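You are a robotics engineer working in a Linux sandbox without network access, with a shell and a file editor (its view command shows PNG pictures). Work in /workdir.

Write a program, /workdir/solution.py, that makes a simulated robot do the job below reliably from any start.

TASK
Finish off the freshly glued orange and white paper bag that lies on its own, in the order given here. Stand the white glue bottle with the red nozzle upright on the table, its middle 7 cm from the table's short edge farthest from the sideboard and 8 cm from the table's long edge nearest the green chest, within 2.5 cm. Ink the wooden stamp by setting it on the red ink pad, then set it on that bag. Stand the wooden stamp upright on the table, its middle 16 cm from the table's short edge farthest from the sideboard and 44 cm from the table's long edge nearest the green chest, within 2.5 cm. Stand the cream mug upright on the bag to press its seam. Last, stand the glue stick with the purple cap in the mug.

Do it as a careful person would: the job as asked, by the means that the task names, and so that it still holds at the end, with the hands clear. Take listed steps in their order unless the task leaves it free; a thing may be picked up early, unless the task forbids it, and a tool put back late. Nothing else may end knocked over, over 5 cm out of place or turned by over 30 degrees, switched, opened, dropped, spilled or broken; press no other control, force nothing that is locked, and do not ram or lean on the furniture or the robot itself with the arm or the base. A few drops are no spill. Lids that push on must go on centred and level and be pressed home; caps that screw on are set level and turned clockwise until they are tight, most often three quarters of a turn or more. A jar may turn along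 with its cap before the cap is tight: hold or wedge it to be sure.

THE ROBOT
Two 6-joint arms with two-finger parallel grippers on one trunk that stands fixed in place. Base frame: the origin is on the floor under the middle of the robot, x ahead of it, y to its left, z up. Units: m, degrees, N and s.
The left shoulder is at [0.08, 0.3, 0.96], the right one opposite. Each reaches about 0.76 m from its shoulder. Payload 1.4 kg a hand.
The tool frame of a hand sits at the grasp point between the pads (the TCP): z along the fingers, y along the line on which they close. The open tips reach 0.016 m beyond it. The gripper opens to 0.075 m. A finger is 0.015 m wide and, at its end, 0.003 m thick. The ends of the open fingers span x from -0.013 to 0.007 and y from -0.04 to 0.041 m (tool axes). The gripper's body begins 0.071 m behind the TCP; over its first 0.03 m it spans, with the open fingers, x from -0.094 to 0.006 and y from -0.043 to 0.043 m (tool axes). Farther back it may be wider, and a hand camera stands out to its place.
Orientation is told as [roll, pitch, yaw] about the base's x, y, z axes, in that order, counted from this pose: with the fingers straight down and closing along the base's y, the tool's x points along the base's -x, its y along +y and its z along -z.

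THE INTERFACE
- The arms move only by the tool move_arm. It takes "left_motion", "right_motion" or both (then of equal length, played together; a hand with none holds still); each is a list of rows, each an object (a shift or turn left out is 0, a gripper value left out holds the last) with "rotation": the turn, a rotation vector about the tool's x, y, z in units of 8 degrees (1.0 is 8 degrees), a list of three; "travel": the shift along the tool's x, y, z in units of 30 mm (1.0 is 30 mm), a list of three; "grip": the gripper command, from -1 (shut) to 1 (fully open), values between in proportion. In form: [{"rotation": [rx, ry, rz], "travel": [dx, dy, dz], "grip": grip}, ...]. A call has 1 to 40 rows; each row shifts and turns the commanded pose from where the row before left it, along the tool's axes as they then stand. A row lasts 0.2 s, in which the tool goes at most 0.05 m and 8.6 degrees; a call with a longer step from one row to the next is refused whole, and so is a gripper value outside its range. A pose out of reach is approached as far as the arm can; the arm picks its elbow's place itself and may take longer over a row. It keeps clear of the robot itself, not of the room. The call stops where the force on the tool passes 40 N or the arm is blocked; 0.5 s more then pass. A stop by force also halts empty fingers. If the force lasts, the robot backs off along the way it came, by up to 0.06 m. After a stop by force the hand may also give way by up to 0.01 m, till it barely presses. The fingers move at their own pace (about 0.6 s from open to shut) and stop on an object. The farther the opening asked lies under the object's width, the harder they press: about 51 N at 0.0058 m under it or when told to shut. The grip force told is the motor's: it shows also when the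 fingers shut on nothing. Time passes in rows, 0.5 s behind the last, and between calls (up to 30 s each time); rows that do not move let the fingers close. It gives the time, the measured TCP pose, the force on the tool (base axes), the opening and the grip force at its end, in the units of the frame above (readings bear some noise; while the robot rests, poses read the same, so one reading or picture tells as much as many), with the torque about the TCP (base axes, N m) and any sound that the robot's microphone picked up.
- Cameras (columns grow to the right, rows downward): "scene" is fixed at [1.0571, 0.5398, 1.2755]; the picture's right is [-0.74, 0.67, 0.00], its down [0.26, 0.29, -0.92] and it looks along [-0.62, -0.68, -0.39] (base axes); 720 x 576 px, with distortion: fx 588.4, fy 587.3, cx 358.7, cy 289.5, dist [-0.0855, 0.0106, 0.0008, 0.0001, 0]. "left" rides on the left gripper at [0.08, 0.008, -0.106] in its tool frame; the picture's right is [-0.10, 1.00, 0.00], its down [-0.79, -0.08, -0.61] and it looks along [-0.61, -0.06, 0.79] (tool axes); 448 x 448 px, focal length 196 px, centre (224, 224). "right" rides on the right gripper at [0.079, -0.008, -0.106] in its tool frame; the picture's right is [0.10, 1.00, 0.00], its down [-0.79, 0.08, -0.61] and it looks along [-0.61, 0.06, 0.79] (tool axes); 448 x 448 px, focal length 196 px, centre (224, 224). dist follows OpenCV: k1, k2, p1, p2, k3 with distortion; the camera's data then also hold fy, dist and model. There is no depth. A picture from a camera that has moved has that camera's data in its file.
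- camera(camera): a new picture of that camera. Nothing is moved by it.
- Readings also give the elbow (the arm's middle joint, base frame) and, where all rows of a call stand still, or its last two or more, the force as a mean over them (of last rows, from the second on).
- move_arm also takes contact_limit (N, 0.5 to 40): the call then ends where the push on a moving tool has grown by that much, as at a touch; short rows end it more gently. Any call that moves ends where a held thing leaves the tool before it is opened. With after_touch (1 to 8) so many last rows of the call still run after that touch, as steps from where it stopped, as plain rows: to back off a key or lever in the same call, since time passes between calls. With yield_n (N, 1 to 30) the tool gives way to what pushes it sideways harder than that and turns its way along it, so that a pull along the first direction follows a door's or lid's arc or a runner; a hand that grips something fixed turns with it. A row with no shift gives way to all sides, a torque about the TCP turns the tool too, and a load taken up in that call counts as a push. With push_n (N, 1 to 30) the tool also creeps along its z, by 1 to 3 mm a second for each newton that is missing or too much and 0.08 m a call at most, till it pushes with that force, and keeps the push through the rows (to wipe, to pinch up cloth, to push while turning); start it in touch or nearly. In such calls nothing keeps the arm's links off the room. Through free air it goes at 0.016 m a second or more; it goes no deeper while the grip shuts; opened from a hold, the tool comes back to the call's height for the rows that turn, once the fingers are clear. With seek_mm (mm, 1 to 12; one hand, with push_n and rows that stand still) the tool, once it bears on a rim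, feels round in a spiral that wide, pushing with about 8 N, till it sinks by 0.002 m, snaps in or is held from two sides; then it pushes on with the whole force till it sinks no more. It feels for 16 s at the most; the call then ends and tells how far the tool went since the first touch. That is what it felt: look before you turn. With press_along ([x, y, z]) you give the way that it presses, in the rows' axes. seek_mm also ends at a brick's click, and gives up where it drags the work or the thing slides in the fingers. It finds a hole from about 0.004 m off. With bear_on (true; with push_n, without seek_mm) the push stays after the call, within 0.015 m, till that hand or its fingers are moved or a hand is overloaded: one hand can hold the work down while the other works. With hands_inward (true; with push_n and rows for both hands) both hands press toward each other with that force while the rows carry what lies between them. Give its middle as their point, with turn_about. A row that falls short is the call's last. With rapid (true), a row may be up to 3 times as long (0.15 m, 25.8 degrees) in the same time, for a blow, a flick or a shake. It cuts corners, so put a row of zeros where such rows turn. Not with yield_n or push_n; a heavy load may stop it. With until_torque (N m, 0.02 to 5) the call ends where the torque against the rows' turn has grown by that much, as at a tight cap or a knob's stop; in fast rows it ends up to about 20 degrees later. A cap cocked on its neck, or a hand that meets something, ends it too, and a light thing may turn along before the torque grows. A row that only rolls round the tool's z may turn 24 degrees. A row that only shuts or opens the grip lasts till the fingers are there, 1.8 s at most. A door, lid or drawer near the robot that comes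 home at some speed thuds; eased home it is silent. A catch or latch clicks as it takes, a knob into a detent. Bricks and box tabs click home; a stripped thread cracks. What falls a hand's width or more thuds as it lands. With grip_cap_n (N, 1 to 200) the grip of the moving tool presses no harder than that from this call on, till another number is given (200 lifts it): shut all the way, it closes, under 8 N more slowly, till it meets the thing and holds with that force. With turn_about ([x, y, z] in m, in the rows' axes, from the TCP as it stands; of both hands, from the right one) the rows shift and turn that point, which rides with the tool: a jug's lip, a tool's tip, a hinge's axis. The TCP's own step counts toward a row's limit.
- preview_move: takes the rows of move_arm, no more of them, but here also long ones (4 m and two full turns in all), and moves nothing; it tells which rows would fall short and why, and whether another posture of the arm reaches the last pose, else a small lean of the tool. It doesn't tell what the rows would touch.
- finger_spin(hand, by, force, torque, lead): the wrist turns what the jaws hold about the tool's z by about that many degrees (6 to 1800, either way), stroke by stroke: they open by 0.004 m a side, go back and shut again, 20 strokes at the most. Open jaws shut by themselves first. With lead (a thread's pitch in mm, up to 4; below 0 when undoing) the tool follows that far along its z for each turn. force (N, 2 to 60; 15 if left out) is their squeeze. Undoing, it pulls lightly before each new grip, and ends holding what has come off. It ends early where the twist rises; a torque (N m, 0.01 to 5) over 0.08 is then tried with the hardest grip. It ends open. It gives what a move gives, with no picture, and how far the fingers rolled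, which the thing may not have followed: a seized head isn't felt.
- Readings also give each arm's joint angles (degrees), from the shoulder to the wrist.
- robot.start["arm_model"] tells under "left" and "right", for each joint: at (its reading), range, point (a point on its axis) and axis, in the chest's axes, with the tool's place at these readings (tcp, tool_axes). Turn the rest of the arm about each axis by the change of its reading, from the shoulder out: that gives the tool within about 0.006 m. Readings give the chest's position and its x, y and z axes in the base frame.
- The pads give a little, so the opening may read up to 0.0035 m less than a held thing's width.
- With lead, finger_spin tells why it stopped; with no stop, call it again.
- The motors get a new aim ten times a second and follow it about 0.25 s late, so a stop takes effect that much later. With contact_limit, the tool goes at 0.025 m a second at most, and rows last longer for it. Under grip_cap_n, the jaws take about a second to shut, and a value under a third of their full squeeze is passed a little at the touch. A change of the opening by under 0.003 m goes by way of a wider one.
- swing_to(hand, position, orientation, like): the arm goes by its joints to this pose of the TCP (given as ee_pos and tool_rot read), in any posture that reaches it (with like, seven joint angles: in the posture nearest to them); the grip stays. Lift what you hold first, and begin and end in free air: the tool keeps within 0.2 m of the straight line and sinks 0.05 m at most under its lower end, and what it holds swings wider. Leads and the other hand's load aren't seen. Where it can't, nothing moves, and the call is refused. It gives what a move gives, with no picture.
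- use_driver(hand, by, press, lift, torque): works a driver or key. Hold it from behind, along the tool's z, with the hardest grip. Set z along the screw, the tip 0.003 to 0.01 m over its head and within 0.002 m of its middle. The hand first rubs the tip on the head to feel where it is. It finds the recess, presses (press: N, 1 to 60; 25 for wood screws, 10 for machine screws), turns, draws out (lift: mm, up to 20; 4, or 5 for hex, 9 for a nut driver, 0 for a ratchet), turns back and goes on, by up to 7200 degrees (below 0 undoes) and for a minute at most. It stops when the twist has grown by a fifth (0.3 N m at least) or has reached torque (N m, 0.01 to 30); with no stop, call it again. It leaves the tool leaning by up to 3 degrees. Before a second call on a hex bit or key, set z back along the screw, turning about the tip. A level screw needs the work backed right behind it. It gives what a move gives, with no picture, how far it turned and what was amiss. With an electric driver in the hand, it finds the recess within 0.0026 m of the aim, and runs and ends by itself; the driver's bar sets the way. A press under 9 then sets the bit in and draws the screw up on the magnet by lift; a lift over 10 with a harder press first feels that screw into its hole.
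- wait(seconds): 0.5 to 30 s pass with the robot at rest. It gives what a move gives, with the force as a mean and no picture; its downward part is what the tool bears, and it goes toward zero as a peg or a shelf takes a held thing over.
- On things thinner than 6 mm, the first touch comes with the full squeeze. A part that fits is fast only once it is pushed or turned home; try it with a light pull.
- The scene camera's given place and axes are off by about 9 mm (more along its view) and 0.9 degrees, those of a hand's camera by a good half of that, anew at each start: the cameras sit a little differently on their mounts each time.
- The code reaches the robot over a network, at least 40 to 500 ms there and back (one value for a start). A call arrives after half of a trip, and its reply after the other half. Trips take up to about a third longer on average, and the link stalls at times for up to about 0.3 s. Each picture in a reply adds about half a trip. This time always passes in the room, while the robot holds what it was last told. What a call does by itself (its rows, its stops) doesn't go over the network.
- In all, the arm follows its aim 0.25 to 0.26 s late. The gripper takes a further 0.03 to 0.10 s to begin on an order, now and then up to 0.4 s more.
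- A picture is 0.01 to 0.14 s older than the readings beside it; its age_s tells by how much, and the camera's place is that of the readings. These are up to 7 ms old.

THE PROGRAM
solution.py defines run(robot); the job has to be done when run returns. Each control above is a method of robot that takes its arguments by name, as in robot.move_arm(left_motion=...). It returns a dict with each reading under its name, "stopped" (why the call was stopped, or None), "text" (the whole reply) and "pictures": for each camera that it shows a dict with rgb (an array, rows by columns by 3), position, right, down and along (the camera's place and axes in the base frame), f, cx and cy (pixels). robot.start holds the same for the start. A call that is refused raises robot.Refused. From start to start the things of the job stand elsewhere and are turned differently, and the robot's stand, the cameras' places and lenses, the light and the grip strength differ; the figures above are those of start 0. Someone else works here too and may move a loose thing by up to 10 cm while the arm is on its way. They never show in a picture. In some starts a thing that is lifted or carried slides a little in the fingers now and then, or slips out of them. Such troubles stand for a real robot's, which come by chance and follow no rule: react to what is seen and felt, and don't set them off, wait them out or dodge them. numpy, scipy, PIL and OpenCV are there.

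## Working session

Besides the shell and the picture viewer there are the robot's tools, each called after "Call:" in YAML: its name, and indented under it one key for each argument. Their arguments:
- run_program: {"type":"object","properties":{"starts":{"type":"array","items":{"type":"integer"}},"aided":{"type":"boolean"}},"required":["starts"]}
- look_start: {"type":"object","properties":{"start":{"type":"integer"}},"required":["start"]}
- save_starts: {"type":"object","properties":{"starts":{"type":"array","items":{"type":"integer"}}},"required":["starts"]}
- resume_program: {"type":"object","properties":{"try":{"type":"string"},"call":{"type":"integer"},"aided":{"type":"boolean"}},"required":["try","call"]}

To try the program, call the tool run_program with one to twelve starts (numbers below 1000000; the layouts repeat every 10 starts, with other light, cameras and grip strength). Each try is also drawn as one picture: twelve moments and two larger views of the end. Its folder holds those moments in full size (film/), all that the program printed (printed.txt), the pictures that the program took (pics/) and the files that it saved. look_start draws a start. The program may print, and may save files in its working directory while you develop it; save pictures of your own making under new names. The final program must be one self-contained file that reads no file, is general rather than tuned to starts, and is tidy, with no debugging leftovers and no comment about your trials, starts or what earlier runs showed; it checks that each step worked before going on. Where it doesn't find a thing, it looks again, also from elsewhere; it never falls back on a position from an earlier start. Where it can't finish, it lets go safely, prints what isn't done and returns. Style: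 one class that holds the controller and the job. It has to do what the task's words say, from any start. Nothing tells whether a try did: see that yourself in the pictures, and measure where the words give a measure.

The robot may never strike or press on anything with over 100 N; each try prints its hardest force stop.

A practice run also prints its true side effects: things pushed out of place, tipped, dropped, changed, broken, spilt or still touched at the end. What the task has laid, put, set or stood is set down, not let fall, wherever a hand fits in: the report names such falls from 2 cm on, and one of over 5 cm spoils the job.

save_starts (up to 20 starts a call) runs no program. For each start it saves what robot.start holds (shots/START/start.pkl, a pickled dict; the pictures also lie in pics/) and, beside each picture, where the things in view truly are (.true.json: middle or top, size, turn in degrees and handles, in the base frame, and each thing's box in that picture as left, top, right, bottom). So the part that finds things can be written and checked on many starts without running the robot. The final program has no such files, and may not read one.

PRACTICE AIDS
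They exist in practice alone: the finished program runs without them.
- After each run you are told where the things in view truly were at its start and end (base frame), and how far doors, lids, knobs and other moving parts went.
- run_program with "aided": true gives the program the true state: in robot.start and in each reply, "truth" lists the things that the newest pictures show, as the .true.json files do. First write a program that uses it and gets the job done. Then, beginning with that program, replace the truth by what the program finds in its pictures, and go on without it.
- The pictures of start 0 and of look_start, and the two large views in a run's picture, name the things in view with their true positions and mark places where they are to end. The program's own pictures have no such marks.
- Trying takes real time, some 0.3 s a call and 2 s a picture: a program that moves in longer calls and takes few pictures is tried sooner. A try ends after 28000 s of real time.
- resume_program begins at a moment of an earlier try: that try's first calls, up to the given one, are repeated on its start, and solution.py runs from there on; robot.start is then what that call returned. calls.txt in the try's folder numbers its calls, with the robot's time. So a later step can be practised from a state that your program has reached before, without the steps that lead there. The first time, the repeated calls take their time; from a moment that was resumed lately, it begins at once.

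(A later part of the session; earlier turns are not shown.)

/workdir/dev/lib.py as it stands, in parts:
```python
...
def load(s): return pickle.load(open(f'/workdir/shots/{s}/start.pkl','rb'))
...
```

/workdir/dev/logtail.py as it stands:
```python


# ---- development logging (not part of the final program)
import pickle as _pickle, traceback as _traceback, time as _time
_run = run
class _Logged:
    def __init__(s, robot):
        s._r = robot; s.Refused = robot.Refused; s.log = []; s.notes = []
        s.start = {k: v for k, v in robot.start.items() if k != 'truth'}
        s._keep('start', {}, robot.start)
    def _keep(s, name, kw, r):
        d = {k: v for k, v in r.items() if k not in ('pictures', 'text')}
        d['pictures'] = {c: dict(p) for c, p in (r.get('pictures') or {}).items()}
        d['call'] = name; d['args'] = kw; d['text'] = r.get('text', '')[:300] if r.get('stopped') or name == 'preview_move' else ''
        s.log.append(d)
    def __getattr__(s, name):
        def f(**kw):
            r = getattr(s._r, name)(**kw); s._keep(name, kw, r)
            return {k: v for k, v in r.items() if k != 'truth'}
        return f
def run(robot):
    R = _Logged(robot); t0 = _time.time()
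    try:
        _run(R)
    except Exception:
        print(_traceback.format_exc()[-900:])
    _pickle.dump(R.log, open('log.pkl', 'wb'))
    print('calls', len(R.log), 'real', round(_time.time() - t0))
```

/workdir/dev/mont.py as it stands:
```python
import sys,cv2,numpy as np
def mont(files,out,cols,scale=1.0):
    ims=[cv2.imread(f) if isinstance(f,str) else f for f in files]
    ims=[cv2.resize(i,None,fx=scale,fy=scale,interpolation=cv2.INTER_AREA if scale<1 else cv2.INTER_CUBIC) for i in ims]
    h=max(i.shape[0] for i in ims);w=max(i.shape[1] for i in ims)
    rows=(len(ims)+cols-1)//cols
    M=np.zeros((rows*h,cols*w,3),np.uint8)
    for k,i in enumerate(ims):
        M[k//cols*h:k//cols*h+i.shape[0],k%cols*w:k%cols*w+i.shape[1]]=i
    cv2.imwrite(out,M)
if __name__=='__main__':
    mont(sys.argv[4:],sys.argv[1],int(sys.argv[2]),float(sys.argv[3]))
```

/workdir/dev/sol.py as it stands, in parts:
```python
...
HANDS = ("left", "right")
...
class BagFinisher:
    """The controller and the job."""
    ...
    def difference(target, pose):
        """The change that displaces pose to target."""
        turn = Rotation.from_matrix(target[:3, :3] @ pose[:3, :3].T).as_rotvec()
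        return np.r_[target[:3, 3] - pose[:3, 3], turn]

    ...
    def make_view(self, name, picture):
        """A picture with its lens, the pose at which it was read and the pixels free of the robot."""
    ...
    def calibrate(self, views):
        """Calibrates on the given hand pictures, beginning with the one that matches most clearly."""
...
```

Call:
run_program:
  starts: [0,1,2,3,4,5,8,9,11,16]
  aided: true

```text
start 0: the program ran to its end; ended at 33 s after 20 calls; force stops 0; side effects: none; picture: runs/005_start0/film.png
truly, at the start (base frame, m): glue bottle middle [0.403, -0.238, 0.765], turned -87.0 degrees; rubber stamp middle [0.71, 0.074, 0.789], turned 0.0 degrees; ink pad top [0.653, -0.023, 0.764], turned -90.0 degrees; folded bag blank middle [0.379, -0.047, 0.751], its own corners [[0.348, 0.037, 0.751], [0.345, -0.112, 0.751], [0.33, -0.125, 0.751], [0.334, 0.038, 0.751]], 49% lying open; mug middle [0.759, -0.274, 0.797], turned 8.0 degrees; glue stick middle [0.531, -0.273, 0.798], turned 109.0 degrees; pressed-flat bag blank middle [0.422, 0.299, 0.754], its own corners [[0.517, 0.281, 0.754], [0.398, 0.392, 0.754], [0.328, 0.317, 0.754], [0.447, 0.206, 0.754]], 100% lying open; printed sheet middle [0.425, 0.253, 0.753], its own corners [[0.326, 0.372, 0.753], [0.298, 0.164, 0.753], [0.524, 0.134, 0.752], [0.552, 0.343, 0.752]], 100% lying open; printed sheet middle [0.426, 0.252, 0.753], its own corners [[0.326, 0.371, 0.753], [0.3, 0.162, 0.753], [0.526, 0.134, 0.753], [0.552, 0.343, 0.753]], 100% lying open; printed sheet middle [0.43, 0.256, 0.752], its own corners [[0.333, 0.377, 0.752], [0.302, 0.169, 0.752], [0.527, 0.136, 0.752], [0.558, 0.343, 0.751]], 100% lying open; printed sheet middle [0.428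, 0.251, 0.752], its own corners [[0.327, 0.369, 0.752], [0.303, 0.16, 0.752], [0.529, 0.134, 0.752], [0.553, 0.343, 0.752]], 100% lying open; printed sheet middle [0.43, 0.248, 0.751], its own corners [[0.332, 0.368, 0.751], [0.303, 0.16, 0.751], [0.528, 0.129, 0.751], [0.558, 0.336, 0.751]], 100% lying open; printed sheet middle [0.419, 0.244, 0.75], its own corners [[0.314, 0.358, 0.75], [0.297, 0.149, 0.75], [0.524, 0.131, 0.75], [0.541, 0.34, 0.75]], 100% lying open; plain sheet middle [0.413, 0.433, 0.808], its own corners [[0.288, 0.411, 0.797], [0.477, 0.322, 0.811], [0.539, 0.455, 0.799], [0.349, 0.544, 0.812]], 100% lying open; drink sachet middle [0.491, 0.414, 0.798], turned -91.0 degrees; drink sachet middle [0.49, 0.412, 0.789], turned -94.0 degrees
truly, at the end (base frame, m): glue bottle middle [0.403, -0.238, 0.765], turned -87.0 degrees; rubber stamp middle [0.71, 0.074, 0.789], turned 0.0 degrees; ink pad top [0.653, -0.023, 0.764], turned -90.0 degrees; folded bag blank middle [0.379, -0.047, 0.751], its own corners [[0.348, 0.037, 0.751], [0.345, -0.112, 0.751], [0.33, -0.125, 0.751], [0.334, 0.038, 0.751]], 49% lying open; mug middle [0.759, -0.274, 0.797], turned 8.0 degrees; glue stick middle [0.531, -0.273, 0.798], turned 109.0 degrees; plain sheet middle [0.413, 0.433, 0.808], its own corners [[0.288, 0.411, 0.797], [0.477, 0.322, 0.811], [0.539, 0.455, 0.799], [0.349, 0.544, 0.812]], 100% lying open; cracker pack middle [0.428, 0.505, 0.777], turned -15.0 degrees; drink sachet middle [0.491, 0.414, 0.798], turned -91.0 degrees; drink sachet middle [0.49, 0.412, 0.789], turned -94.0 degrees; drink sachet middle [0.489, 0.414, 0.781], turned -88.0 degrees; drink sachet middle [0.488, 0.412, 0.773], turned -91.0 degrees; wafer pack middle [0.502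, 0.52, 0.77], turned -25.0 degrees; drink sachet middle [0.487, 0.414, 0.764], turned -94.0 degrees; wooden bowl middle [0.51, 0.502, 0.781], turned -90.0 degrees; glue nozzle middle [0.335, -0.242, 0.765], turned to -0.0 degrees (shut 0.0, open 180.0)
truly, parts that move: glue nozzle turns from 0 (shut) to 180 (open) degrees: -0 at the start, -0 to -0 on the way, -0 at the end
calls 21 real 44

start 1: the program ran to its end; ended at 33 s after 20 calls; force stops 0; side effects: none; picture: runs/005_start1/film.png
truly, at the start (base frame, m): glue bottle middle [0.488, 0.082, 0.765], turned -42.0 degrees; rubber stamp middle [0.513, 0.534, 0.789], turned 45.0 degrees; ink pad top [0.513, 0.411, 0.764], turned -45.0 degrees; folded bag blank middle [0.337, 0.199, 0.751], its own corners [[0.255, 0.237, 0.751], [0.358, 0.13, 0.751], [0.357, 0.109, 0.751], [0.245, 0.228, 0.751]], 49% lying open; mug middle [0.691, 0.244, 0.797], turned -50.0 degrees; glue stick middle [0.568, 0.128, 0.798], turned -155.0 degrees; top bag of the finished pile middle [0.455, 0.325, 0.771], its own corners [[0.361, 0.326, 0.768], [0.497, 0.236, 0.772], [0.554, 0.321, 0.772], [0.418, 0.411, 0.767]], 100% lying open; second bag of the finished pile middle [0.458, 0.32, 0.77], its own corners [[0.365, 0.32, 0.767], [0.501, 0.231, 0.771], [0.557, 0.317, 0.771], [0.421, 0.406, 0.766]], 100% lying open; pressed-flat waffle bag middle [0.454, 0.293, 0.752], its own corners [[0.357, 0.29, 0.752], [0.498, 0.208, 0.752], [0.55, 0.296, 0.752], [0.409, 0.379, 0.752]], 100% lying open; pressed-flat waffle bag middle [0.452, 0.29, 0.751], its own corners [[0.355, 0.285, 0.751], [0.498, 0.206, 0.751], [0.548, 0.296, 0.751], [0.406, 0.375, 0.751]], 100% lying open; pressed-flat waffle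 bag middle [0.482, 0.288, 0.767], its own corners [[0.386, 0.284, 0.767], [0.527, 0.203, 0.767], [0.578, 0.292, 0.766], [0.437, 0.373, 0.766]], 100% lying open; pressed-flat waffle bag middle [0.48, 0.288, 0.764], its own corners [[0.383, 0.287, 0.764], [0.522, 0.201, 0.764], [0.576, 0.289, 0.764], [0.437, 0.374, 0.764]], 100% lying open; pressed-flat waffle bag middle [0.487, 0.293, 0.769], its own corners [[0.391, 0.286, 0.769], [0.534, 0.209, 0.769], [0.583, 0.299, 0.768], [0.439, 0.377, 0.768]], 100% lying open; pressed-flat waffle bag middle [0.473, 0.282, 0.761], its own corners [[0.377, 0.288, 0.761], [0.509, 0.192, 0.761], [0.57, 0.275, 0.76], [0.438, 0.371, 0.761]], 100% lying open; pressed-flat waffle bag middle [0.486, 0.29, 0.768], its own corners [[0.39, 0.284, 0.768], [0.533, 0.206, 0.768], [0.582, 0.296, 0.767], [0.439, 0.374, 0.767]], 100% lying open; pressed-flat waffle bag middle [0.47, 0.28, 0.759], its own corners [[0.374, 0.291, 0.759], [0.502, 0.189, 0.759], [0.566, 0.27, 0.758], [0.439, 0.371, 0.759]], 100% lying open
truly, at the end (base frame, m): glue bottle middle [0.488, 0.082, 0.765], turned -42.0 degrees; rubber stamp middle [0.513, 0.534, 0.789], turned 45.0 degrees; ink pad top [0.513, 0.411, 0.764], turned -45.0 degrees; folded bag blank middle [0.337, 0.199, 0.751], its own corners [[0.255, 0.237, 0.751], [0.358, 0.13, 0.751], [0.357, 0.109, 0.751], [0.245, 0.228, 0.751]], 49% lying open; mug middle [0.691, 0.244, 0.797], turned -50.0 degrees; glue stick middle [0.568, 0.128, 0.798], turned -155.0 degrees; pressed-flat bag blank middle [0.27, 0.471, 0.765], its own corners [[0.184, 0.426, 0.769], [0.347, 0.412, 0.765], [0.356, 0.515, 0.759], [0.193, 0.529, 0.764]], 100% lying open; top blank of the fanned pile middle [0.267, 0.443, 0.769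], its own corners [[0.179, 0.426, 0.771], [0.325, 0.399, 0.769], [0.336, 0.382, 0.77], [0.176, 0.412, 0.772]], 52% lying open; pressed-flat bag blank middle [0.262, 0.442, 0.768], its own corners [[0.174, 0.402, 0.77], [0.335, 0.38, 0.768], [0.349, 0.481, 0.763], [0.188, 0.504, 0.766]], 100% lying open; pressed-flat bag blank middle [0.251, 0.451, 0.766], its own corners [[0.166, 0.405, 0.768], [0.328, 0.393, 0.766], [0.336, 0.496, 0.76], [0.173, 0.508, 0.763]], 100% lying open; pressed-flat bag blank middle [0.287, 0.484, 0.762], its own corners [[0.21, 0.426, 0.767], [0.373, 0.439, 0.76], [0.364, 0.542, 0.755], [0.202, 0.529, 0.761]], 100% lying open; pressed-flat bag blank middle [0.251, 0.442, 0.764], its own corners [[0.171, 0.388, 0.766], [0.334, 0.393, 0.764], [0.331, 0.496, 0.758], [0.168, 0.491, 0.762]], 100% lying open; pressed-flat bag blank middle [0.237, 0.438, 0.763], its own corners [[0.158, 0.383, 0.764], [0.321, 0.39, 0.764], [0.317, 0.492, 0.758], [0.154, 0.486, 0.76]], 100% lying open; pressed-flat bag blank middle [0.222, 0.443, 0.761], its own corners [[0.149, 0.38, 0.763], [0.31, 0.404, 0.762], [0.294, 0.506, 0.757], [0.133, 0.481, 0.758]], 100% lying open; pressed-flat bag blank middle [0.226, 0.428, 0.761], its own corners [[0.148, 0.37, 0.762], [0.311, 0.382, 0.762], [0.303, 0.485, 0.757], [0.141, 0.473, 0.757]], 100% lying open; pressed-flat bag blank middle [0.226, 0.423, 0.76], its own corners [[0.155, 0.358, 0.761], [0.315, 0.387, 0.761], [0.297, 0.488, 0.756], [0.137, 0.459, 0.757]], 100% lying open
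truly, parts that move: glue nozzle turns from 0 (shut) to 180 (open) degrees: -0 at the start, -0 to -0 on the way, -0 at the end
calls 21 real 43

start 2: the program ran to its end; ended at 32 s after 19 calls; force stops 0; side effects: none; picture: runs/005_start2/film.png
truly, at the start (base frame, m): glue bottle middle [0.353, -0.188, 0.765], turned -87.0 degrees; rubber stamp middle [0.642, 0.116, 0.789], turned 0.0 degrees; ink pad top [0.603, 0.027, 0.764], turned -90.0 degrees; folded bag blank middle [0.329, 0.003, 0.751], its own corners [[0.298, 0.087, 0.751], [0.295, -0.062, 0.751], [0.28, -0.075, 0.751], [0.284, 0.088, 0.751]], 49% lying open; mug middle [0.674, -0.218, 0.797], turned -1.0 degrees; glue stick middle [0.374, -0.124, 0.798], turned -112.0 degrees; printed sheet middle [0.376, 0.302, 0.753], its own corners [[0.276, 0.421, 0.753], [0.25, 0.212, 0.753], [0.476, 0.184, 0.753], [0.502, 0.393, 0.753]], 100% lying open; printed sheet middle [0.375, 0.304, 0.753], its own corners [[0.276, 0.422, 0.753], [0.248, 0.214, 0.753], [0.474, 0.185, 0.752], [0.502, 0.393, 0.752]], 100% lying open; printed sheet middle [0.369, 0.294, 0.75], its own corners [[0.264, 0.408, 0.75], [0.247, 0.199, 0.75], [0.474, 0.181, 0.75], [0.491, 0.39, 0.75]], 100% lying open; printed sheet middle [0.378, 0.301, 0.752], its own corners [[0.277, 0.419, 0.752], [0.253, 0.21, 0.752], [0.479, 0.184, 0.752], [0.503, 0.393, 0.752]], 100% lying open; printed sheet middle [0.38, 0.306, 0.752], its own corners [[0.283, 0.427, 0.752], [0.252, 0.22, 0.752], [0.477, 0.186, 0.752], [0.508, 0.393, 0.751]], 100% lying open; pressed-flat bag blank middle [0.372, 0.349, 0.754], its own corners [[0.467, 0.331, 0.754], [0.348, 0.443, 0.754], [0.277, 0.367, 0.754], [0.397, 0.256,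 0.754]], 100% lying open; pressed-flat bag blank middle [0.412, 0.243, 0.761], its own corners [[0.317, 0.257, 0.762], [0.44, 0.15, 0.762], [0.507, 0.228, 0.757], [0.384, 0.335, 0.757]], 100% lying open; pressed-flat bag blank middle [0.42, 0.256, 0.761], its own corners [[0.324, 0.263, 0.763], [0.455, 0.167, 0.762], [0.516, 0.25, 0.757], [0.385, 0.346, 0.758]], 100% lying open; pressed-flat bag blank middle [0.409, 0.239, 0.76], its own corners [[0.313, 0.243, 0.761], [0.447, 0.151, 0.761], [0.505, 0.235, 0.756], [0.371, 0.328, 0.757]], 100% lying open; plain sheet middle [0.363, 0.483, 0.808], its own corners [[0.238, 0.461, 0.797], [0.427, 0.372, 0.811], [0.489, 0.505, 0.799], [0.299, 0.594, 0.812]], 100% lying open
truly, at the end (base frame, m): glue bottle middle [0.353, -0.188, 0.765], turned -87.0 degrees; rubber stamp middle [0.642, 0.116, 0.789], turned 0.0 degrees; ink pad top [0.603, 0.027, 0.764], turned -90.0 degrees; folded bag blank middle [0.329, 0.003, 0.751], its own corners [[0.298, 0.087, 0.751], [0.295, -0.062, 0.751], [0.28, -0.075, 0.751], [0.284, 0.088, 0.751]], 49% lying open; mug middle [0.674, -0.218, 0.797], turned -1.0 degrees; glue stick middle [0.374, -0.124, 0.798], turned -112.0 degrees; plain sheet middle [0.363, 0.483, 0.808], its own corners [[0.238, 0.461, 0.797], [0.427, 0.372, 0.811], [0.489, 0.505, 0.799], [0.299, 0.594, 0.812]], 100% lying open; cracker pack middle [0.378, 0.555, 0.777], turned -15.0 degrees; drink sachet middle [0.441, 0.464, 0.798], turned -91.0 degrees; drink sachet middle [0.44, 0.462, 0.789], turned -94.0 degrees; drink sachet middle [0.439, 0.464, 0.781], turned -88.0 degrees; pressed-flat bag blank middle [0.372, 0.349, 0.754], its own corners [[0.467, 0.331, 0.754], [0.348, 0.443, 0.754], [0.277, 0.367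, 0.754], [0.397, 0.256, 0.754]], 100% lying open; wafer pack middle [0.452, 0.57, 0.77], turned -25.0 degrees; wooden bowl middle [0.46, 0.552, 0.781], turned -90.0 degrees; printed sheet middle [0.376, 0.302, 0.753], its own corners [[0.276, 0.421, 0.753], [0.25, 0.212, 0.753], [0.476, 0.184, 0.753], [0.502, 0.393, 0.753]], 100% lying open; printed sheet middle [0.38, 0.306, 0.752], its own corners [[0.283, 0.427, 0.752], [0.252, 0.22, 0.752], [0.477, 0.186, 0.752], [0.508, 0.393, 0.751]], 100% lying open
truly, parts that move: glue nozzle turns from 0 (shut) to 180 (open) degrees: -0 at the start, -0 to -0 on the way, -0 at the end
calls 20 real 44

start 3: the program ran to its end; ended at 35 s after 20 calls; force stops 0; side effects: none; picture: runs/005_start3/film.png
truly, at the start (base frame, m): glue bottle middle [0.353, -0.288, 0.765], turned -87.0 degrees; rubber stamp middle [0.6, 0.02, 0.789], turned 0.0 degrees; ink pad top [0.603, -0.073, 0.764], turned -90.0 degrees; folded bag blank middle [0.329, -0.097, 0.751], its own corners [[0.298, -0.013, 0.751], [0.295, -0.162, 0.751], [0.28, -0.175, 0.751], [0.284, -0.012, 0.751]], 49% lying open; mug middle [0.595, -0.314, 0.797], turned 85.0 degrees; glue stick middle [0.451, -0.341, 0.798], turned -92.0 degrees; plain sheet middle [0.363, 0.383, 0.808], its own corners [[0.238, 0.361, 0.797], [0.427, 0.272, 0.811], [0.489, 0.405, 0.799], [0.299, 0.494, 0.812]], 100% lying open; drink sachet middle [0.441, 0.364, 0.798], turned -91.0 degrees; drink sachet middle [0.44, 0.362, 0.789], turned -94.0 degrees; drink sachet middle [0.439, 0.364, 0.781], turned -88.0 degrees; pressed-flat bag blank middle [0.372, 0.249, 0.754], its own corners [[0.467, 0.231, 0.754], [0.348, 0.343, 0.754], [0.277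, 0.267, 0.754], [0.397, 0.156, 0.754]], 100% lying open; glue cap middle [0.304, -0.29, 0.765], turned -87.0 degrees; jar lid middle [0.503, -0.269, 0.775], turned 59.0 degrees; glue nozzle middle [0.285, -0.292, 0.765], turned to -0.0 degrees (shut 0.0, open 180.0); printed sheet middle [0.38, 0.206, 0.752], its own corners [[0.283, 0.327, 0.752], [0.252, 0.12, 0.752], [0.477, 0.086, 0.752], [0.508, 0.293, 0.751]], 100% lying open; balm jar middle [0.503, -0.269, 0.764], turned 59.0 degrees
truly, at the end (base frame, m): glue bottle middle [0.353, -0.288, 0.765], turned -87.0 degrees; rubber stamp middle [0.6, 0.02, 0.789], turned 0.0 degrees; ink pad top [0.603, -0.073, 0.764], turned -90.0 degrees; folded bag blank middle [0.329, -0.097, 0.751], its own corners [[0.298, -0.013, 0.751], [0.295, -0.162, 0.751], [0.28, -0.175, 0.751], [0.284, -0.012, 0.751]], 49% lying open; mug middle [0.595, -0.314, 0.797], turned 85.0 degrees; glue stick middle [0.451, -0.341, 0.798], turned -92.0 degrees; plain sheet middle [0.363, 0.383, 0.808], its own corners [[0.238, 0.361, 0.797], [0.427, 0.272, 0.811], [0.489, 0.405, 0.799], [0.299, 0.494, 0.812]], 100% lying open; cracker pack middle [0.378, 0.455, 0.777], turned -15.0 degrees; wafer pack middle [0.452, 0.47, 0.77], turned -25.0 degrees; drink sachet middle [0.441, 0.364, 0.798], turned -91.0 degrees; wooden stick middle [0.512, 0.529, 0.82], turned -22.0 degrees; wooden bowl middle [0.46, 0.452, 0.781], turned -90.0 degrees; drink sachet middle [0.44, 0.362, 0.789], turned -94.0 degrees; drink sachet middle [0.439, 0.364, 0.781], turned -88.0 degrees; glue nozzle middle [0.285, -0.292, 0.765], turned to -0.0 degrees (shut 0.0, open 180.0); glue cap middle [0.304, -0.29, 0.765], turned -87.0 degrees
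truly, parts that move: glue nozzle turns from 0 (shut) to 180 (open) degrees: -0 at the start, -0 to -0 on the way, -0 at the end
calls 21 real 48

start 4: the program ran to its end; ended at 32 s after 20 calls; force stops 0; side effects: none; picture: runs/005_start4/film.png
truly, at the start (base frame, m): glue bottle middle [0.403, -0.288, 0.765], turned -87.0 degrees; rubber stamp middle [0.675, 0.018, 0.789], turned 0.0 degrees; ink pad top [0.653, -0.073, 0.764], turned -90.0 degrees; folded bag blank middle [0.379, -0.097, 0.751], its own corners [[0.348, -0.013, 0.751], [0.345, -0.162, 0.751], [0.33, -0.175, 0.751], [0.334, -0.012, 0.751]], 49% lying open; mug middle [0.753, -0.319, 0.797], turned 19.0 degrees; glue stick middle [0.488, -0.274, 0.798], turned 10.0 degrees; plain sheet middle [0.413, 0.383, 0.808], its own corners [[0.288, 0.361, 0.797], [0.477, 0.272, 0.811], [0.539, 0.405, 0.799], [0.349, 0.494, 0.812]], 100% lying open; glue nozzle middle [0.335, -0.292, 0.765], turned to -0.0 degrees (shut 0.0, open 180.0); glue cap middle [0.354, -0.29, 0.765], turned -87.0 degrees; pressed-flat bag blank middle [0.422, 0.249, 0.754], its own corners [[0.517, 0.231, 0.754], [0.398, 0.342, 0.754], [0.328, 0.267, 0.754], [0.447, 0.156, 0.754]], 100% lying open; drink sachet middle [0.491, 0.364, 0.798], turned -91.0 degrees; drink sachet middle [0.49, 0.362, 0.789], turned -94.0 degrees; drink sachet middle [0.489, 0.364, 0.781], turned -88.0 degrees; printed sheet middle [0.425, 0.203, 0.753], its own corners [[0.326, 0.322, 0.753], [0.298, 0.114, 0.753], [0.524, 0.084, 0.752], [0.552, 0.293, 0.752]], 100% lying open; printed sheet middle [0.426, 0.202, 0.753], its own corners [[0.326, 0.321, 0.753], [0.3, 0.112, 0.753], [0.526, 0.084, 0.753], [0.552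, 0.293, 0.753]], 100% lying open; printed sheet middle [0.43, 0.206, 0.752], its own corners [[0.333, 0.327, 0.752], [0.302, 0.119, 0.752], [0.527, 0.086, 0.752], [0.558, 0.293, 0.751]], 100% lying open
truly, at the end (base frame, m): glue bottle middle [0.403, -0.288, 0.765], turned -87.0 degrees; rubber stamp middle [0.675, 0.018, 0.789], turned 0.0 degrees; ink pad top [0.653, -0.073, 0.764], turned -90.0 degrees; folded bag blank middle [0.379, -0.097, 0.751], its own corners [[0.348, -0.013, 0.751], [0.345, -0.162, 0.751], [0.33, -0.175, 0.751], [0.334, -0.012, 0.751]], 49% lying open; mug middle [0.753, -0.319, 0.797], turned 19.0 degrees; glue stick middle [0.488, -0.274, 0.798], turned 10.0 degrees; plain sheet middle [0.413, 0.383, 0.808], its own corners [[0.288, 0.361, 0.797], [0.477, 0.272, 0.811], [0.539, 0.405, 0.799], [0.349, 0.494, 0.812]], 100% lying open; cracker pack middle [0.428, 0.455, 0.777], turned -15.0 degrees; glue nozzle middle [0.335, -0.292, 0.765], turned to -0.0 degrees (shut 0.0, open 180.0); glue cap middle [0.354, -0.29, 0.765], turned -87.0 degrees; wafer pack middle [0.502, 0.47, 0.77], turned -25.0 degrees; drink sachet middle [0.491, 0.364, 0.798], turned -91.0 degrees; drink sachet middle [0.49, 0.362, 0.789], turned -94.0 degrees; wooden bowl middle [0.51, 0.452, 0.781], turned -90.0 degrees; drink sachet middle [0.489, 0.364, 0.781], turned -88.0 degrees; wooden stick middle [0.562, 0.529, 0.82], turned -22.0 degrees
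truly, parts that move: glue nozzle turns from 0 (shut) to 180 (open) degrees: -0 at the start, -0 to -0 on the way, -0 at the end
calls 21 real 46

start 5: the program ran to its end; ended at 41 s after 20 calls; force stops 0; side effects: none; picture: runs/005_start5/film.png
truly, at the start (base frame, m): glue bottle middle [0.353, -0.188, 0.765], turned -87.0 degrees; rubber stamp middle [0.629, 0.111, 0.789], turned 0.0 degrees; ink pad top [0.603, 0.027, 0.764], turned -90.0 degrees; folded bag blank middle [0.329, 0.003, 0.751], its own corners [[0.298, 0.087, 0.751], [0.295, -0.062, 0.751], [0.28, -0.075, 0.751], [0.284, 0.088, 0.751]], 49% lying open; mug middle [0.639, -0.21, 0.797], turned -78.0 degrees; glue stick middle [0.503, -0.225, 0.798], turned -139.0 degrees; printed sheet middle [0.376, 0.302, 0.753], its own corners [[0.276, 0.421, 0.753], [0.25, 0.212, 0.753], [0.476, 0.184, 0.753], [0.502, 0.393, 0.753]], 100% lying open; pressed-flat bag blank middle [0.42, 0.256, 0.761], its own corners [[0.324, 0.263, 0.763], [0.455, 0.167, 0.762], [0.516, 0.25, 0.757], [0.385, 0.346, 0.758]], 100% lying open; printed sheet middle [0.375, 0.304, 0.753], its own corners [[0.276, 0.422, 0.753], [0.248, 0.214, 0.753], [0.474, 0.185, 0.752], [0.502, 0.393, 0.752]], 100% lying open; printed sheet middle [0.378, 0.301, 0.752], its own corners [[0.277, 0.419, 0.752], [0.253, 0.21, 0.752], [0.479, 0.184, 0.752], [0.503, 0.393, 0.752]], 100% lying open; printed sheet middle [0.38, 0.306, 0.752], its own corners [[0.283, 0.427, 0.752], [0.252, 0.22, 0.752], [0.477, 0.186, 0.752], [0.508, 0.393, 0.751]], 100% lying open; printed sheet middle [0.369, 0.294, 0.75], its own corners [[0.264, 0.408, 0.75], [0.247, 0.199, 0.75], [0.474, 0.181, 0.75], [0.491, 0.39, 0.75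]], 100% lying open; pressed-flat bag blank middle [0.412, 0.243, 0.761], its own corners [[0.317, 0.257, 0.762], [0.44, 0.15, 0.762], [0.507, 0.228, 0.757], [0.384, 0.335, 0.757]], 100% lying open; pressed-flat bag blank middle [0.428, 0.242, 0.763], its own corners [[0.333, 0.259, 0.764], [0.452, 0.149, 0.764], [0.522, 0.224, 0.758], [0.403, 0.335, 0.76]], 100% lying open; pressed-flat bag blank middle [0.409, 0.239, 0.76], its own corners [[0.313, 0.243, 0.761], [0.447, 0.151, 0.761], [0.505, 0.235, 0.756], [0.371, 0.328, 0.757]], 100% lying open; pressed-flat bag blank middle [0.372, 0.349, 0.754], its own corners [[0.467, 0.331, 0.754], [0.348, 0.443, 0.754], [0.277, 0.367, 0.754], [0.397, 0.256, 0.754]], 100% lying open
truly, at the end (base frame, m): glue bottle middle [0.353, -0.188, 0.765], turned -87.0 degrees; rubber stamp middle [0.629, 0.111, 0.789], turned 0.0 degrees; ink pad top [0.603, 0.027, 0.764], turned -90.0 degrees; folded bag blank middle [0.329, 0.003, 0.751], its own corners [[0.298, 0.087, 0.751], [0.295, -0.062, 0.751], [0.28, -0.075, 0.751], [0.284, 0.088, 0.751]], 49% lying open; mug middle [0.639, -0.21, 0.797], turned -78.0 degrees; glue stick middle [0.503, -0.225, 0.798], turned -139.0 degrees; plain sheet middle [0.363, 0.483, 0.808], its own corners [[0.238, 0.461, 0.797], [0.427, 0.372, 0.811], [0.489, 0.505, 0.799], [0.299, 0.594, 0.812]], 100% lying open; wooden bowl middle [0.46, 0.552, 0.781], turned -90.0 degrees; pressed-flat bag blank middle [0.372, 0.349, 0.754], its own corners [[0.467, 0.331, 0.754], [0.348, 0.443, 0.754], [0.277, 0.367, 0.754], [0.397, 0.256, 0.754]], 100% lying open; printed sheet middle [0.375, 0.304, 0.753], its own corners [[0.276, 0.422, 0.753], [0.248, 0.214, 0.753], [0.474, 0.185, 0.752], [0.502,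 0.393, 0.752]], 100% lying open; printed sheet middle [0.376, 0.302, 0.753], its own corners [[0.276, 0.421, 0.753], [0.25, 0.212, 0.753], [0.476, 0.184, 0.753], [0.502, 0.393, 0.753]], 100% lying open; printed sheet middle [0.378, 0.301, 0.752], its own corners [[0.277, 0.419, 0.752], [0.253, 0.21, 0.752], [0.479, 0.184, 0.752], [0.503, 0.393, 0.752]], 100% lying open; printed sheet middle [0.369, 0.294, 0.75], its own corners [[0.264, 0.408, 0.75], [0.247, 0.199, 0.75], [0.474, 0.181, 0.75], [0.491, 0.39, 0.75]], 100% lying open; pressed-flat bag blank middle [0.42, 0.256, 0.761], its own corners [[0.324, 0.263, 0.763], [0.455, 0.167, 0.762], [0.516, 0.25, 0.757], [0.385, 0.346, 0.758]], 100% lying open; glue nozzle middle [0.285, -0.192, 0.765], turned to -0.0 degrees (shut 0.0, open 180.0); glue cap middle [0.304, -0.19, 0.765], turned -87.0 degrees
truly, parts that move: glue nozzle turns from 0 (shut) to 180 (open) degrees: -0 at the start, -0 to -0 on the way, -0 at the end
calls 21 real 53

start 8: the program ran to its end; ended at 38 s after 20 calls; force stops 0; side effects: none; picture: runs/005_start8/film.png
truly, at the start (base frame, m): glue bottle middle [0.303, -0.238, 0.765], turned -87.0 degrees; rubber stamp middle [0.547, 0.072, 0.789], turned 0.0 degrees; ink pad top [0.553, -0.023, 0.764], turned -90.0 degrees; folded bag blank middle [0.279, -0.047, 0.751], its own corners [[0.248, 0.037, 0.751], [0.245, -0.112, 0.751], [0.23, -0.125, 0.751], [0.234, 0.038, 0.751]], 49% lying open; mug middle [0.614, -0.266, 0.797], turned -94.0 degrees; glue stick middle [0.396, -0.237, 0.798], turned -138.0 degrees; drink sachet middle [0.391, 0.414, 0.798], turned -91.0 degrees; jar lid middle [0.453, -0.219, 0.775], turned 59.0 degrees; drink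 sachet middle [0.39, 0.412, 0.789], turned -94.0 degrees; pressed-flat bag blank middle [0.322, 0.299, 0.754], its own corners [[0.417, 0.281, 0.754], [0.298, 0.393, 0.754], [0.227, 0.317, 0.754], [0.347, 0.206, 0.754]], 100% lying open; drink sachet middle [0.389, 0.414, 0.781], turned -88.0 degrees; printed sheet middle [0.33, 0.256, 0.752], its own corners [[0.233, 0.377, 0.752], [0.202, 0.17, 0.752], [0.427, 0.136, 0.752], [0.458, 0.343, 0.751]], 100% lying open; pressed-flat bag blank middle [0.37, 0.206, 0.761], its own corners [[0.274, 0.213, 0.763], [0.405, 0.117, 0.762], [0.466, 0.2, 0.757], [0.335, 0.296, 0.758]], 100% lying open; balm jar middle [0.453, -0.219, 0.764], turned 59.0 degrees; printed sheet middle [0.326, 0.252, 0.753], its own corners [[0.226, 0.371, 0.753], [0.2, 0.162, 0.753], [0.426, 0.134, 0.753], [0.452, 0.343, 0.753]], 100% lying open; printed sheet middle [0.328, 0.251, 0.752], its own corners [[0.227, 0.369, 0.752], [0.203, 0.16, 0.752], [0.429, 0.134, 0.752], [0.453, 0.343, 0.752]], 100% lying open
truly, at the end (base frame, m): glue bottle middle [0.303, -0.238, 0.765], turned -87.0 degrees; rubber stamp middle [0.547, 0.072, 0.789], turned 0.0 degrees; ink pad top [0.553, -0.023, 0.764], turned -90.0 degrees; folded bag blank middle [0.279, -0.047, 0.751], its own corners [[0.248, 0.037, 0.751], [0.245, -0.112, 0.751], [0.23, -0.125, 0.751], [0.234, 0.038, 0.751]], 49% lying open; mug middle [0.614, -0.266, 0.797], turned -94.0 degrees; glue stick middle [0.396, -0.237, 0.798], turned -138.0 degrees; plain sheet middle [0.313, 0.433, 0.808], its own corners [[0.188, 0.411, 0.797], [0.377, 0.322, 0.811], [0.439, 0.455, 0.799], [0.249, 0.544, 0.812]], 100% lying open; cracker pack middle [0.328, 0.505, 0.777], turned -15.0 degrees;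 drink sachet middle [0.391, 0.414, 0.798], turned -91.0 degrees; drink sachet middle [0.39, 0.412, 0.789], turned -94.0 degrees; drink sachet middle [0.389, 0.414, 0.781], turned -88.0 degrees; drink sachet middle [0.388, 0.412, 0.773], turned -91.0 degrees; wafer pack middle [0.402, 0.52, 0.77], turned -25.0 degrees; wooden bowl middle [0.41, 0.502, 0.781], turned -90.0 degrees; cake pack middle [0.489, 0.453, 0.781], turned -30.0 degrees; pressed-flat bag blank middle [0.322, 0.299, 0.754], its own corners [[0.417, 0.281, 0.754], [0.298, 0.393, 0.754], [0.227, 0.317, 0.754], [0.347, 0.206, 0.754]], 100% lying open
truly, parts that move: glue nozzle turns from 0 (shut) to 180 (open) degrees: -0 at the start, -0 to -0 on the way, -0 at the end
calls 21 real 51

start 9: the program ran to its end; ended at 33 s after 20 calls; force stops 0; side effects: none; picture: runs/005_start9/film.png
truly, at the start (base frame, m): glue bottle middle [0.353, -0.238, 0.765], turned -87.0 degrees; rubber stamp middle [0.706, 0.068, 0.789], turned 0.0 degrees; ink pad top [0.603, -0.023, 0.764], turned -90.0 degrees; folded bag blank middle [0.329, -0.047, 0.751], its own corners [[0.298, 0.037, 0.751], [0.295, -0.112, 0.751], [0.28, -0.125, 0.751], [0.284, 0.038, 0.751]], 49% lying open; mug middle [0.661, -0.263, 0.797], turned -80.0 degrees; glue stick middle [0.581, -0.257, 0.798], turned -176.0 degrees; plain sheet middle [0.363, 0.433, 0.808], its own corners [[0.238, 0.411, 0.797], [0.427, 0.322, 0.811], [0.489, 0.455, 0.799], [0.299, 0.544, 0.812]], 100% lying open; glue nozzle middle [0.285, -0.242, 0.765], turned to -0.0 degrees (shut 0.0, open 180.0); glue cap middle [0.304, -0.24, 0.765], turned -87.0 degrees; pressed-flat bag blank middle [0.372, 0.299, 0.754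], its own corners [[0.467, 0.281, 0.754], [0.348, 0.392, 0.754], [0.278, 0.317, 0.754], [0.397, 0.206, 0.754]], 100% lying open; printed sheet middle [0.376, 0.252, 0.753], its own corners [[0.276, 0.371, 0.753], [0.25, 0.162, 0.753], [0.476, 0.134, 0.753], [0.502, 0.343, 0.753]], 100% lying open; printed sheet middle [0.375, 0.253, 0.753], its own corners [[0.276, 0.372, 0.753], [0.248, 0.164, 0.753], [0.474, 0.134, 0.752], [0.502, 0.343, 0.752]], 100% lying open; printed sheet middle [0.378, 0.251, 0.752], its own corners [[0.277, 0.369, 0.752], [0.253, 0.16, 0.752], [0.479, 0.134, 0.752], [0.503, 0.343, 0.752]], 100% lying open; printed sheet middle [0.38, 0.256, 0.752], its own corners [[0.283, 0.377, 0.752], [0.252, 0.169, 0.752], [0.477, 0.136, 0.752], [0.508, 0.343, 0.751]], 100% lying open; drink sachet middle [0.441, 0.414, 0.798], turned -91.0 degrees; printed sheet middle [0.369, 0.244, 0.75], its own corners [[0.264, 0.358, 0.75], [0.247, 0.149, 0.75], [0.474, 0.131, 0.75], [0.491, 0.34, 0.75]], 100% lying open
truly, at the end (base frame, m): glue bottle middle [0.353, -0.238, 0.765], turned -87.0 degrees; rubber stamp middle [0.706, 0.068, 0.789], turned 0.0 degrees; ink pad top [0.603, -0.023, 0.764], turned -90.0 degrees; folded bag blank middle [0.329, -0.047, 0.751], its own corners [[0.298, 0.037, 0.751], [0.295, -0.112, 0.751], [0.28, -0.125, 0.751], [0.284, 0.038, 0.751]], 49% lying open; mug middle [0.661, -0.263, 0.797], turned -80.0 degrees; glue stick middle [0.581, -0.257, 0.798], turned -176.0 degrees; plain sheet middle [0.363, 0.433, 0.808], its own corners [[0.238, 0.411, 0.797], [0.427, 0.322, 0.811], [0.489, 0.455, 0.799], [0.299, 0.544, 0.812]], 100% lying open; drink sachet middle [0.441, 0.414, 0.798], turned -91.0 degrees; wafer pack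 middle [0.452, 0.52, 0.77], turned -25.0 degrees; wooden bowl middle [0.46, 0.502, 0.781], turned -90.0 degrees; wooden stick middle [0.512, 0.579, 0.82], turned -22.0 degrees; pressed-flat bag blank middle [0.372, 0.299, 0.754], its own corners [[0.467, 0.281, 0.754], [0.348, 0.392, 0.754], [0.278, 0.317, 0.754], [0.397, 0.206, 0.754]], 100% lying open; glue nozzle middle [0.285, -0.242, 0.765], turned to -0.0 degrees (shut 0.0, open 180.0); glue cap middle [0.304, -0.24, 0.765], turned -87.0 degrees; cake pack middle [0.539, 0.453, 0.781], turned -30.0 degrees; fruit bread pack middle [0.531, 0.573, 0.78], turned 45.0 degrees
truly, parts that move: glue nozzle turns from 0 (shut) to 180 (open) degrees: -0 at the start, -0 to -0 on the way, -0 at the end
calls 21 real 47

start 11: the program ran to its end; ended at 32 s after 20 calls; force stops 0; side effects: none; picture: runs/005_start11/film.png
truly, at the start (base frame, m): glue bottle middle [0.488, 0.082, 0.765], turned -42.0 degrees; rubber stamp middle [0.513, 0.534, 0.789], turned 45.0 degrees; ink pad top [0.513, 0.411, 0.764], turned -45.0 degrees; folded bag blank middle [0.337, 0.199, 0.751], its own corners [[0.255, 0.237, 0.751], [0.358, 0.13, 0.751], [0.357, 0.109, 0.751], [0.245, 0.228, 0.751]], 49% lying open; mug middle [0.691, 0.244, 0.797], turned -50.0 degrees; glue stick middle [0.568, 0.128, 0.798], turned -155.0 degrees; top blank of the fanned pile middle [0.267, 0.443, 0.769], its own corners [[0.179, 0.426, 0.771], [0.325, 0.399, 0.769], [0.336, 0.382, 0.77], [0.176, 0.412, 0.772]], 52% lying open; pressed-flat bag blank middle [0.262, 0.442, 0.768], its own corners [[0.174, 0.402, 0.77], [0.335, 0.38, 0.768], [0.349, 0.481, 0.763], [0.188, 0.504, 0.766]], 100% lying open; pressed-flat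 bag blank middle [0.232, 0.392, 0.757], its own corners [[0.191, 0.305, 0.757], [0.329, 0.392, 0.756], [0.274, 0.479, 0.754], [0.136, 0.392, 0.756]], 100% lying open; pressed-flat bag blank middle [0.241, 0.391, 0.755], its own corners [[0.233, 0.295, 0.753], [0.33, 0.426, 0.754], [0.248, 0.487, 0.754], [0.151, 0.357, 0.756]], 100% lying open; pressed-flat bag blank middle [0.251, 0.442, 0.764], its own corners [[0.171, 0.388, 0.766], [0.334, 0.393, 0.764], [0.331, 0.496, 0.758], [0.168, 0.491, 0.762]], 100% lying open; pressed-flat bag blank middle [0.251, 0.451, 0.766], its own corners [[0.166, 0.405, 0.768], [0.328, 0.393, 0.766], [0.336, 0.496, 0.76], [0.173, 0.508, 0.763]], 100% lying open; pressed-flat bag blank middle [0.225, 0.359, 0.754], its own corners [[0.219, 0.262, 0.752], [0.314, 0.394, 0.754], [0.231, 0.455, 0.754], [0.135, 0.323, 0.755]], 100% lying open; pressed-flat bag blank middle [0.237, 0.438, 0.763], its own corners [[0.158, 0.383, 0.764], [0.321, 0.39, 0.764], [0.317, 0.492, 0.758], [0.154, 0.486, 0.76]], 100% lying open; pressed-flat bag blank middle [0.225, 0.358, 0.753], its own corners [[0.222, 0.262, 0.751], [0.314, 0.396, 0.753], [0.229, 0.455, 0.754], [0.137, 0.32, 0.754]], 100% lying open; pressed-flat bag blank middle [0.229, 0.421, 0.759], its own corners [[0.16, 0.353, 0.76], [0.32, 0.387, 0.759], [0.298, 0.488, 0.755], [0.139, 0.454, 0.756]], 100% lying open
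truly, at the end (base frame, m): glue bottle middle [0.488, 0.082, 0.765], turned -42.0 degrees; rubber stamp middle [0.513, 0.534, 0.789], turned 45.0 degrees; ink pad top [0.513, 0.411, 0.764], turned -45.0 degrees; folded bag blank middle [0.337, 0.199, 0.751], its own corners [[0.255, 0.237, 0.751], [0.358, 0.13, 0.751], [0.357, 0.109, 0.751], [0.245, 0.228, 0.751]], 49% lying open; mug middle [0.691, 0.244, 0.797], turned -50.0 degrees; glue stick middle [0.568, 0.128, 0.798], turned -155.0 degrees; pressed-flat bag blank middle [0.27, 0.471, 0.765], its own corners [[0.184, 0.426, 0.769], [0.347, 0.412, 0.765], [0.356, 0.515, 0.759], [0.193, 0.529, 0.764]], 100% lying open; top blank of the fanned pile middle [0.267, 0.443, 0.769], its own corners [[0.179, 0.426, 0.771], [0.325, 0.399, 0.769], [0.336, 0.382, 0.77], [0.176, 0.412, 0.772]], 52% lying open; pressed-flat bag blank middle [0.262, 0.442, 0.768], its own corners [[0.174, 0.402, 0.77], [0.335, 0.38, 0.768], [0.349, 0.481, 0.763], [0.188, 0.504, 0.766]], 100% lying open; pressed-flat bag blank middle [0.251, 0.451, 0.766], its own corners [[0.166, 0.405, 0.768], [0.328, 0.393, 0.766], [0.336, 0.496, 0.76], [0.173, 0.508, 0.763]], 100% lying open; pressed-flat bag blank middle [0.287, 0.484, 0.762], its own corners [[0.21, 0.426, 0.767], [0.373, 0.439, 0.76], [0.364, 0.542, 0.755], [0.202, 0.529, 0.761]], 100% lying open; pressed-flat bag blank middle [0.251, 0.442, 0.764], its own corners [[0.171, 0.388, 0.766], [0.334, 0.393, 0.764], [0.331, 0.496, 0.758], [0.168, 0.491, 0.762]], 100% lying open; pressed-flat bag blank middle [0.237, 0.438, 0.763], its own corners [[0.158, 0.383, 0.764], [0.321, 0.39, 0.764], [0.317, 0.492, 0.758], [0.154, 0.486, 0.76]], 100% lying open; pressed-flat bag blank middle [0.222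, 0.443, 0.761], its own corners [[0.149, 0.38, 0.763], [0.31, 0.404, 0.762], [0.294, 0.506, 0.757], [0.133, 0.481, 0.758]], 100% lying open; pressed-flat bag blank middle [0.226, 0.428, 0.761], its own corners [[0.148, 0.37, 0.762], [0.311, 0.382, 0.762], [0.303, 0.485, 0.757], [0.141, 0.473, 0.757]], 100% lying open; pressed-flat bag blank middle [0.226, 0.423, 0.76], its own corners [[0.155, 0.358, 0.761], [0.315, 0.387, 0.761], [0.297, 0.488, 0.756], [0.137, 0.459, 0.757]], 100% lying open
truly, parts that move: glue nozzle turns from 0 (shut) to 180 (open) degrees: -0 at the start, -0 to -0 on the way, -0 at the end
calls 21 real 45

start 16: the program ran to its end; ended at 37 s after 20 calls; force stops 0; side effects: none; picture: runs/005_start16/film.png
truly, at the start (base frame, m): glue bottle middle [0.353, -0.238, 0.765], turned -87.0 degrees; rubber stamp middle [0.66, 0.063, 0.789], turned 0.0 degrees; ink pad top [0.603, -0.023, 0.764], turned -90.0 degrees; folded bag blank middle [0.329, -0.047, 0.751], its own corners [[0.298, 0.037, 0.751], [0.295, -0.112, 0.751], [0.28, -0.125, 0.751], [0.284, 0.038, 0.751]], 49% lying open; mug middle [0.726, -0.254, 0.797], turned -40.0 degrees; glue stick middle [0.496, -0.281, 0.798], turned -143.0 degrees; pressed-flat bag blank middle [0.372, 0.299, 0.754], its own corners [[0.467, 0.281, 0.754], [0.348, 0.393, 0.754], [0.277, 0.317, 0.754], [0.397, 0.206, 0.754]], 100% lying open; printed sheet middle [0.38, 0.256, 0.752], its own corners [[0.283, 0.377, 0.752], [0.252, 0.17, 0.752], [0.477, 0.136, 0.752], [0.508, 0.343, 0.751]], 100% lying open; printed sheet middle [0.376, 0.252, 0.753], its own corners [[0.276, 0.371, 0.753], [0.25, 0.162, 0.753], [0.476, 0.134, 0.753], [0.502, 0.343, 0.753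]], 100% lying open; printed sheet middle [0.375, 0.254, 0.753], its own corners [[0.276, 0.372, 0.753], [0.248, 0.164, 0.753], [0.474, 0.135, 0.752], [0.502, 0.343, 0.752]], 100% lying open; printed sheet middle [0.378, 0.251, 0.752], its own corners [[0.277, 0.369, 0.752], [0.253, 0.16, 0.752], [0.479, 0.134, 0.752], [0.503, 0.343, 0.752]], 100% lying open; printed sheet middle [0.38, 0.248, 0.751], its own corners [[0.282, 0.368, 0.751], [0.252, 0.16, 0.751], [0.478, 0.129, 0.751], [0.508, 0.337, 0.751]], 100% lying open; drink sachet middle [0.441, 0.414, 0.798], turned -91.0 degrees; printed sheet middle [0.369, 0.244, 0.75], its own corners [[0.264, 0.358, 0.75], [0.247, 0.149, 0.75], [0.474, 0.131, 0.75], [0.491, 0.34, 0.75]], 100% lying open; drink sachet middle [0.44, 0.412, 0.789], turned -94.0 degrees; plain sheet middle [0.363, 0.433, 0.808], its own corners [[0.238, 0.411, 0.797], [0.427, 0.322, 0.811], [0.489, 0.455, 0.799], [0.299, 0.544, 0.812]], 100% lying open
truly, at the end (base frame, m): glue bottle middle [0.353, -0.238, 0.765], turned -87.0 degrees; rubber stamp middle [0.66, 0.063, 0.789], turned 0.0 degrees; ink pad top [0.603, -0.023, 0.764], turned -90.0 degrees; folded bag blank middle [0.329, -0.047, 0.751], its own corners [[0.298, 0.037, 0.751], [0.295, -0.112, 0.751], [0.28, -0.125, 0.751], [0.284, 0.038, 0.751]], 49% lying open; mug middle [0.726, -0.254, 0.797], turned -40.0 degrees; glue stick middle [0.496, -0.281, 0.798], turned -143.0 degrees; plain sheet middle [0.363, 0.433, 0.808], its own corners [[0.238, 0.411, 0.797], [0.427, 0.322, 0.811], [0.489, 0.455, 0.799], [0.299, 0.544, 0.812]], 100% lying open; drink sachet middle [0.441, 0.414, 0.798], turned -91.0 degrees; drink sachet middle [0.44, 0.412, 0.789], turned -94.0 degrees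; drink sachet middle [0.439, 0.414, 0.781], turned -88.0 degrees; wooden bowl middle [0.46, 0.502, 0.781], turned -90.0 degrees; pressed-flat bag blank middle [0.372, 0.299, 0.754], its own corners [[0.467, 0.281, 0.754], [0.348, 0.393, 0.754], [0.277, 0.317, 0.754], [0.397, 0.206, 0.754]], 100% lying open; glue cap middle [0.304, -0.24, 0.765], turned -87.0 degrees; printed sheet middle [0.375, 0.254, 0.753], its own corners [[0.276, 0.372, 0.753], [0.248, 0.164, 0.753], [0.474, 0.135, 0.752], [0.502, 0.343, 0.752]], 100% lying open; printed sheet middle [0.38, 0.256, 0.752], its own corners [[0.283, 0.377, 0.752], [0.252, 0.17, 0.752], [0.477, 0.136, 0.752], [0.508, 0.343, 0.751]], 100% lying open; printed sheet middle [0.376, 0.252, 0.753], its own corners [[0.276, 0.371, 0.753], [0.25, 0.162, 0.753], [0.476, 0.134, 0.753], [0.502, 0.343, 0.753]], 100% lying open
truly, parts that move: glue nozzle turns from 0 (shut) to 180 (open) degrees: -0 at the start, -0 to -0 on the way, -0 at the end
calls 21 real 48
```

```bash
cd /workdir/dev
cat >> off.py <<'E'
def getlog(run): return pickle.load(open(f'/workdir/runs/{run}/log.pkl','rb'))
def survey_views(run,n=10):
    log=getlog(run); st=log[0]
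    B=BagFinisher(Record(start=st)); B.scenes=[B.make_view('scene',st['pictures']['scene'])]
    V=[B.make_view(h,st['pictures'][h]) for h in HANDS]
    for e in log[1:]:
        if e['call']!='camera': B.reading.update({k:v for k,v in e.items() if k!='pictures'}); continue
        c=e['args']['camera']; v=B.make_view(c,e['pictures'][c])
        if c=='scene': B.scenes.append(v); break
        V.append(v)
    return B,V,log
def layout_truth(s):
    T={}
    for k in (s%10,s%10+10):
        for c in ('left','right','scene'):
            for t in json.load(open(f'/workdir/shots/{k}/pics/000_{c}.true.json'))['things']: T[t['name']]=t
    return T
RUNS=[0,1,2,3,4,5,8,9,11,16]
E
cat > t2.py <<'E'
from off import *
import multiprocessing as mp
cv2.setNumThreads(1)
def job(s):
    B,V,log=survey_views(f'005_start{s}'); t=time.time(); c=B.calibrate(V)
    out=f'{s} clar {np.round(c).astype(int)} matched {len(B.matched)} t {time.time()-t:.0f} res '+str(np.array([np.linalg.norm((v.change-v.effects@B.error[v.arm.errors])[:3])*1000 for v in B.matched]).max().round(1))
    for a in B.arms.values():
        d=B.difference(a.mount,a.given_mount); out+=f' {d[:3]*1000}'
    B.robot=None
    for v in V+B.scenes: v.colours={}
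    pickle.dump((B,V),open(f'/tmp/cal{s}.pkl','wb'))
    return out
if __name__=='__main__':
    with mp.Pool(2) as p:
        for o in p.imap(job,RUNS): print(o)
E
export OMP_NUM_THREADS=1 OPENBLAS_NUM_THREADS=1; time python t2.py; python mont.py b.png 5 0.7 $(ls ../runs/005_start0/pics/*{left,right}.png | sort) $(ls ../runs/005_start11/pics/*{left,right}.png | sort)
```

```text
0 clar [ 8  5 38 11 40 75 15 26 22 50] matched 10 t 17 res 1.8 [2.7 0.1 0.4] [ 1.3  3.3 -5.3]
1 clar [ 3  0  8 30  0  4  0  0  0  3] matched 9 t 17 res 1.4 [-1.2  4.2 -6.3] [ 0.2 -3.9 -0.1]
2 clar [ 7  1  2  1 21 24 11 30 37 49] matched 10 t 18 res 1.6 [ 7.9  5.  -3.1] [ 9.6 -6.2 -7.8]
3 clar [ 1  5 16  6 15 43 24  4  1 51] matched 10 t 13 res 1.9 [-3.8  6.4 -3.7] [-8.1  6.9  0.8]
4 clar [ 21  28  15   6  45  31  10  52  20 165] matched 10 t 17 res 2.4 [ 4.   2.6 -6.1] [ 0.8 -2.8  1.7]
5 clar [ 8  0  7  1 23 87 27  2  0 47] matched 10 t 15 res 2.4 [ 1.5  0.4 -0.9] [-4.7 -2.7 -0.9]
8 clar [ 3 10  5 10 20 11 16  5  9  7] matched 10 t 16 res 1.7 [ 7.7  1.  -4.4] [ 7.1 -2.9 -2.2]
9 clar [ 14   5   4   6   3  49 215  28  13  49] matched 10 t 15 res 1.9 [-4.4  2.9  9.3] [0.6 2.8 7.7]
11 clar [15  0  8  6  0 16  8  0  5 14] matched 9 t 13 res 1.3 [-7.7 -0.5  1.9] [ 6.  -2.6 -7.5]
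16 clar [16  2  6  1  9 26  4  1  3 22] matched 10 t 14 res 0.8 [ 5.1 -1.3 -1.7] [-2.1  3.3 -0.5]
real	1m19.032s
user	2m22.686s
sys	0m10.247s
```

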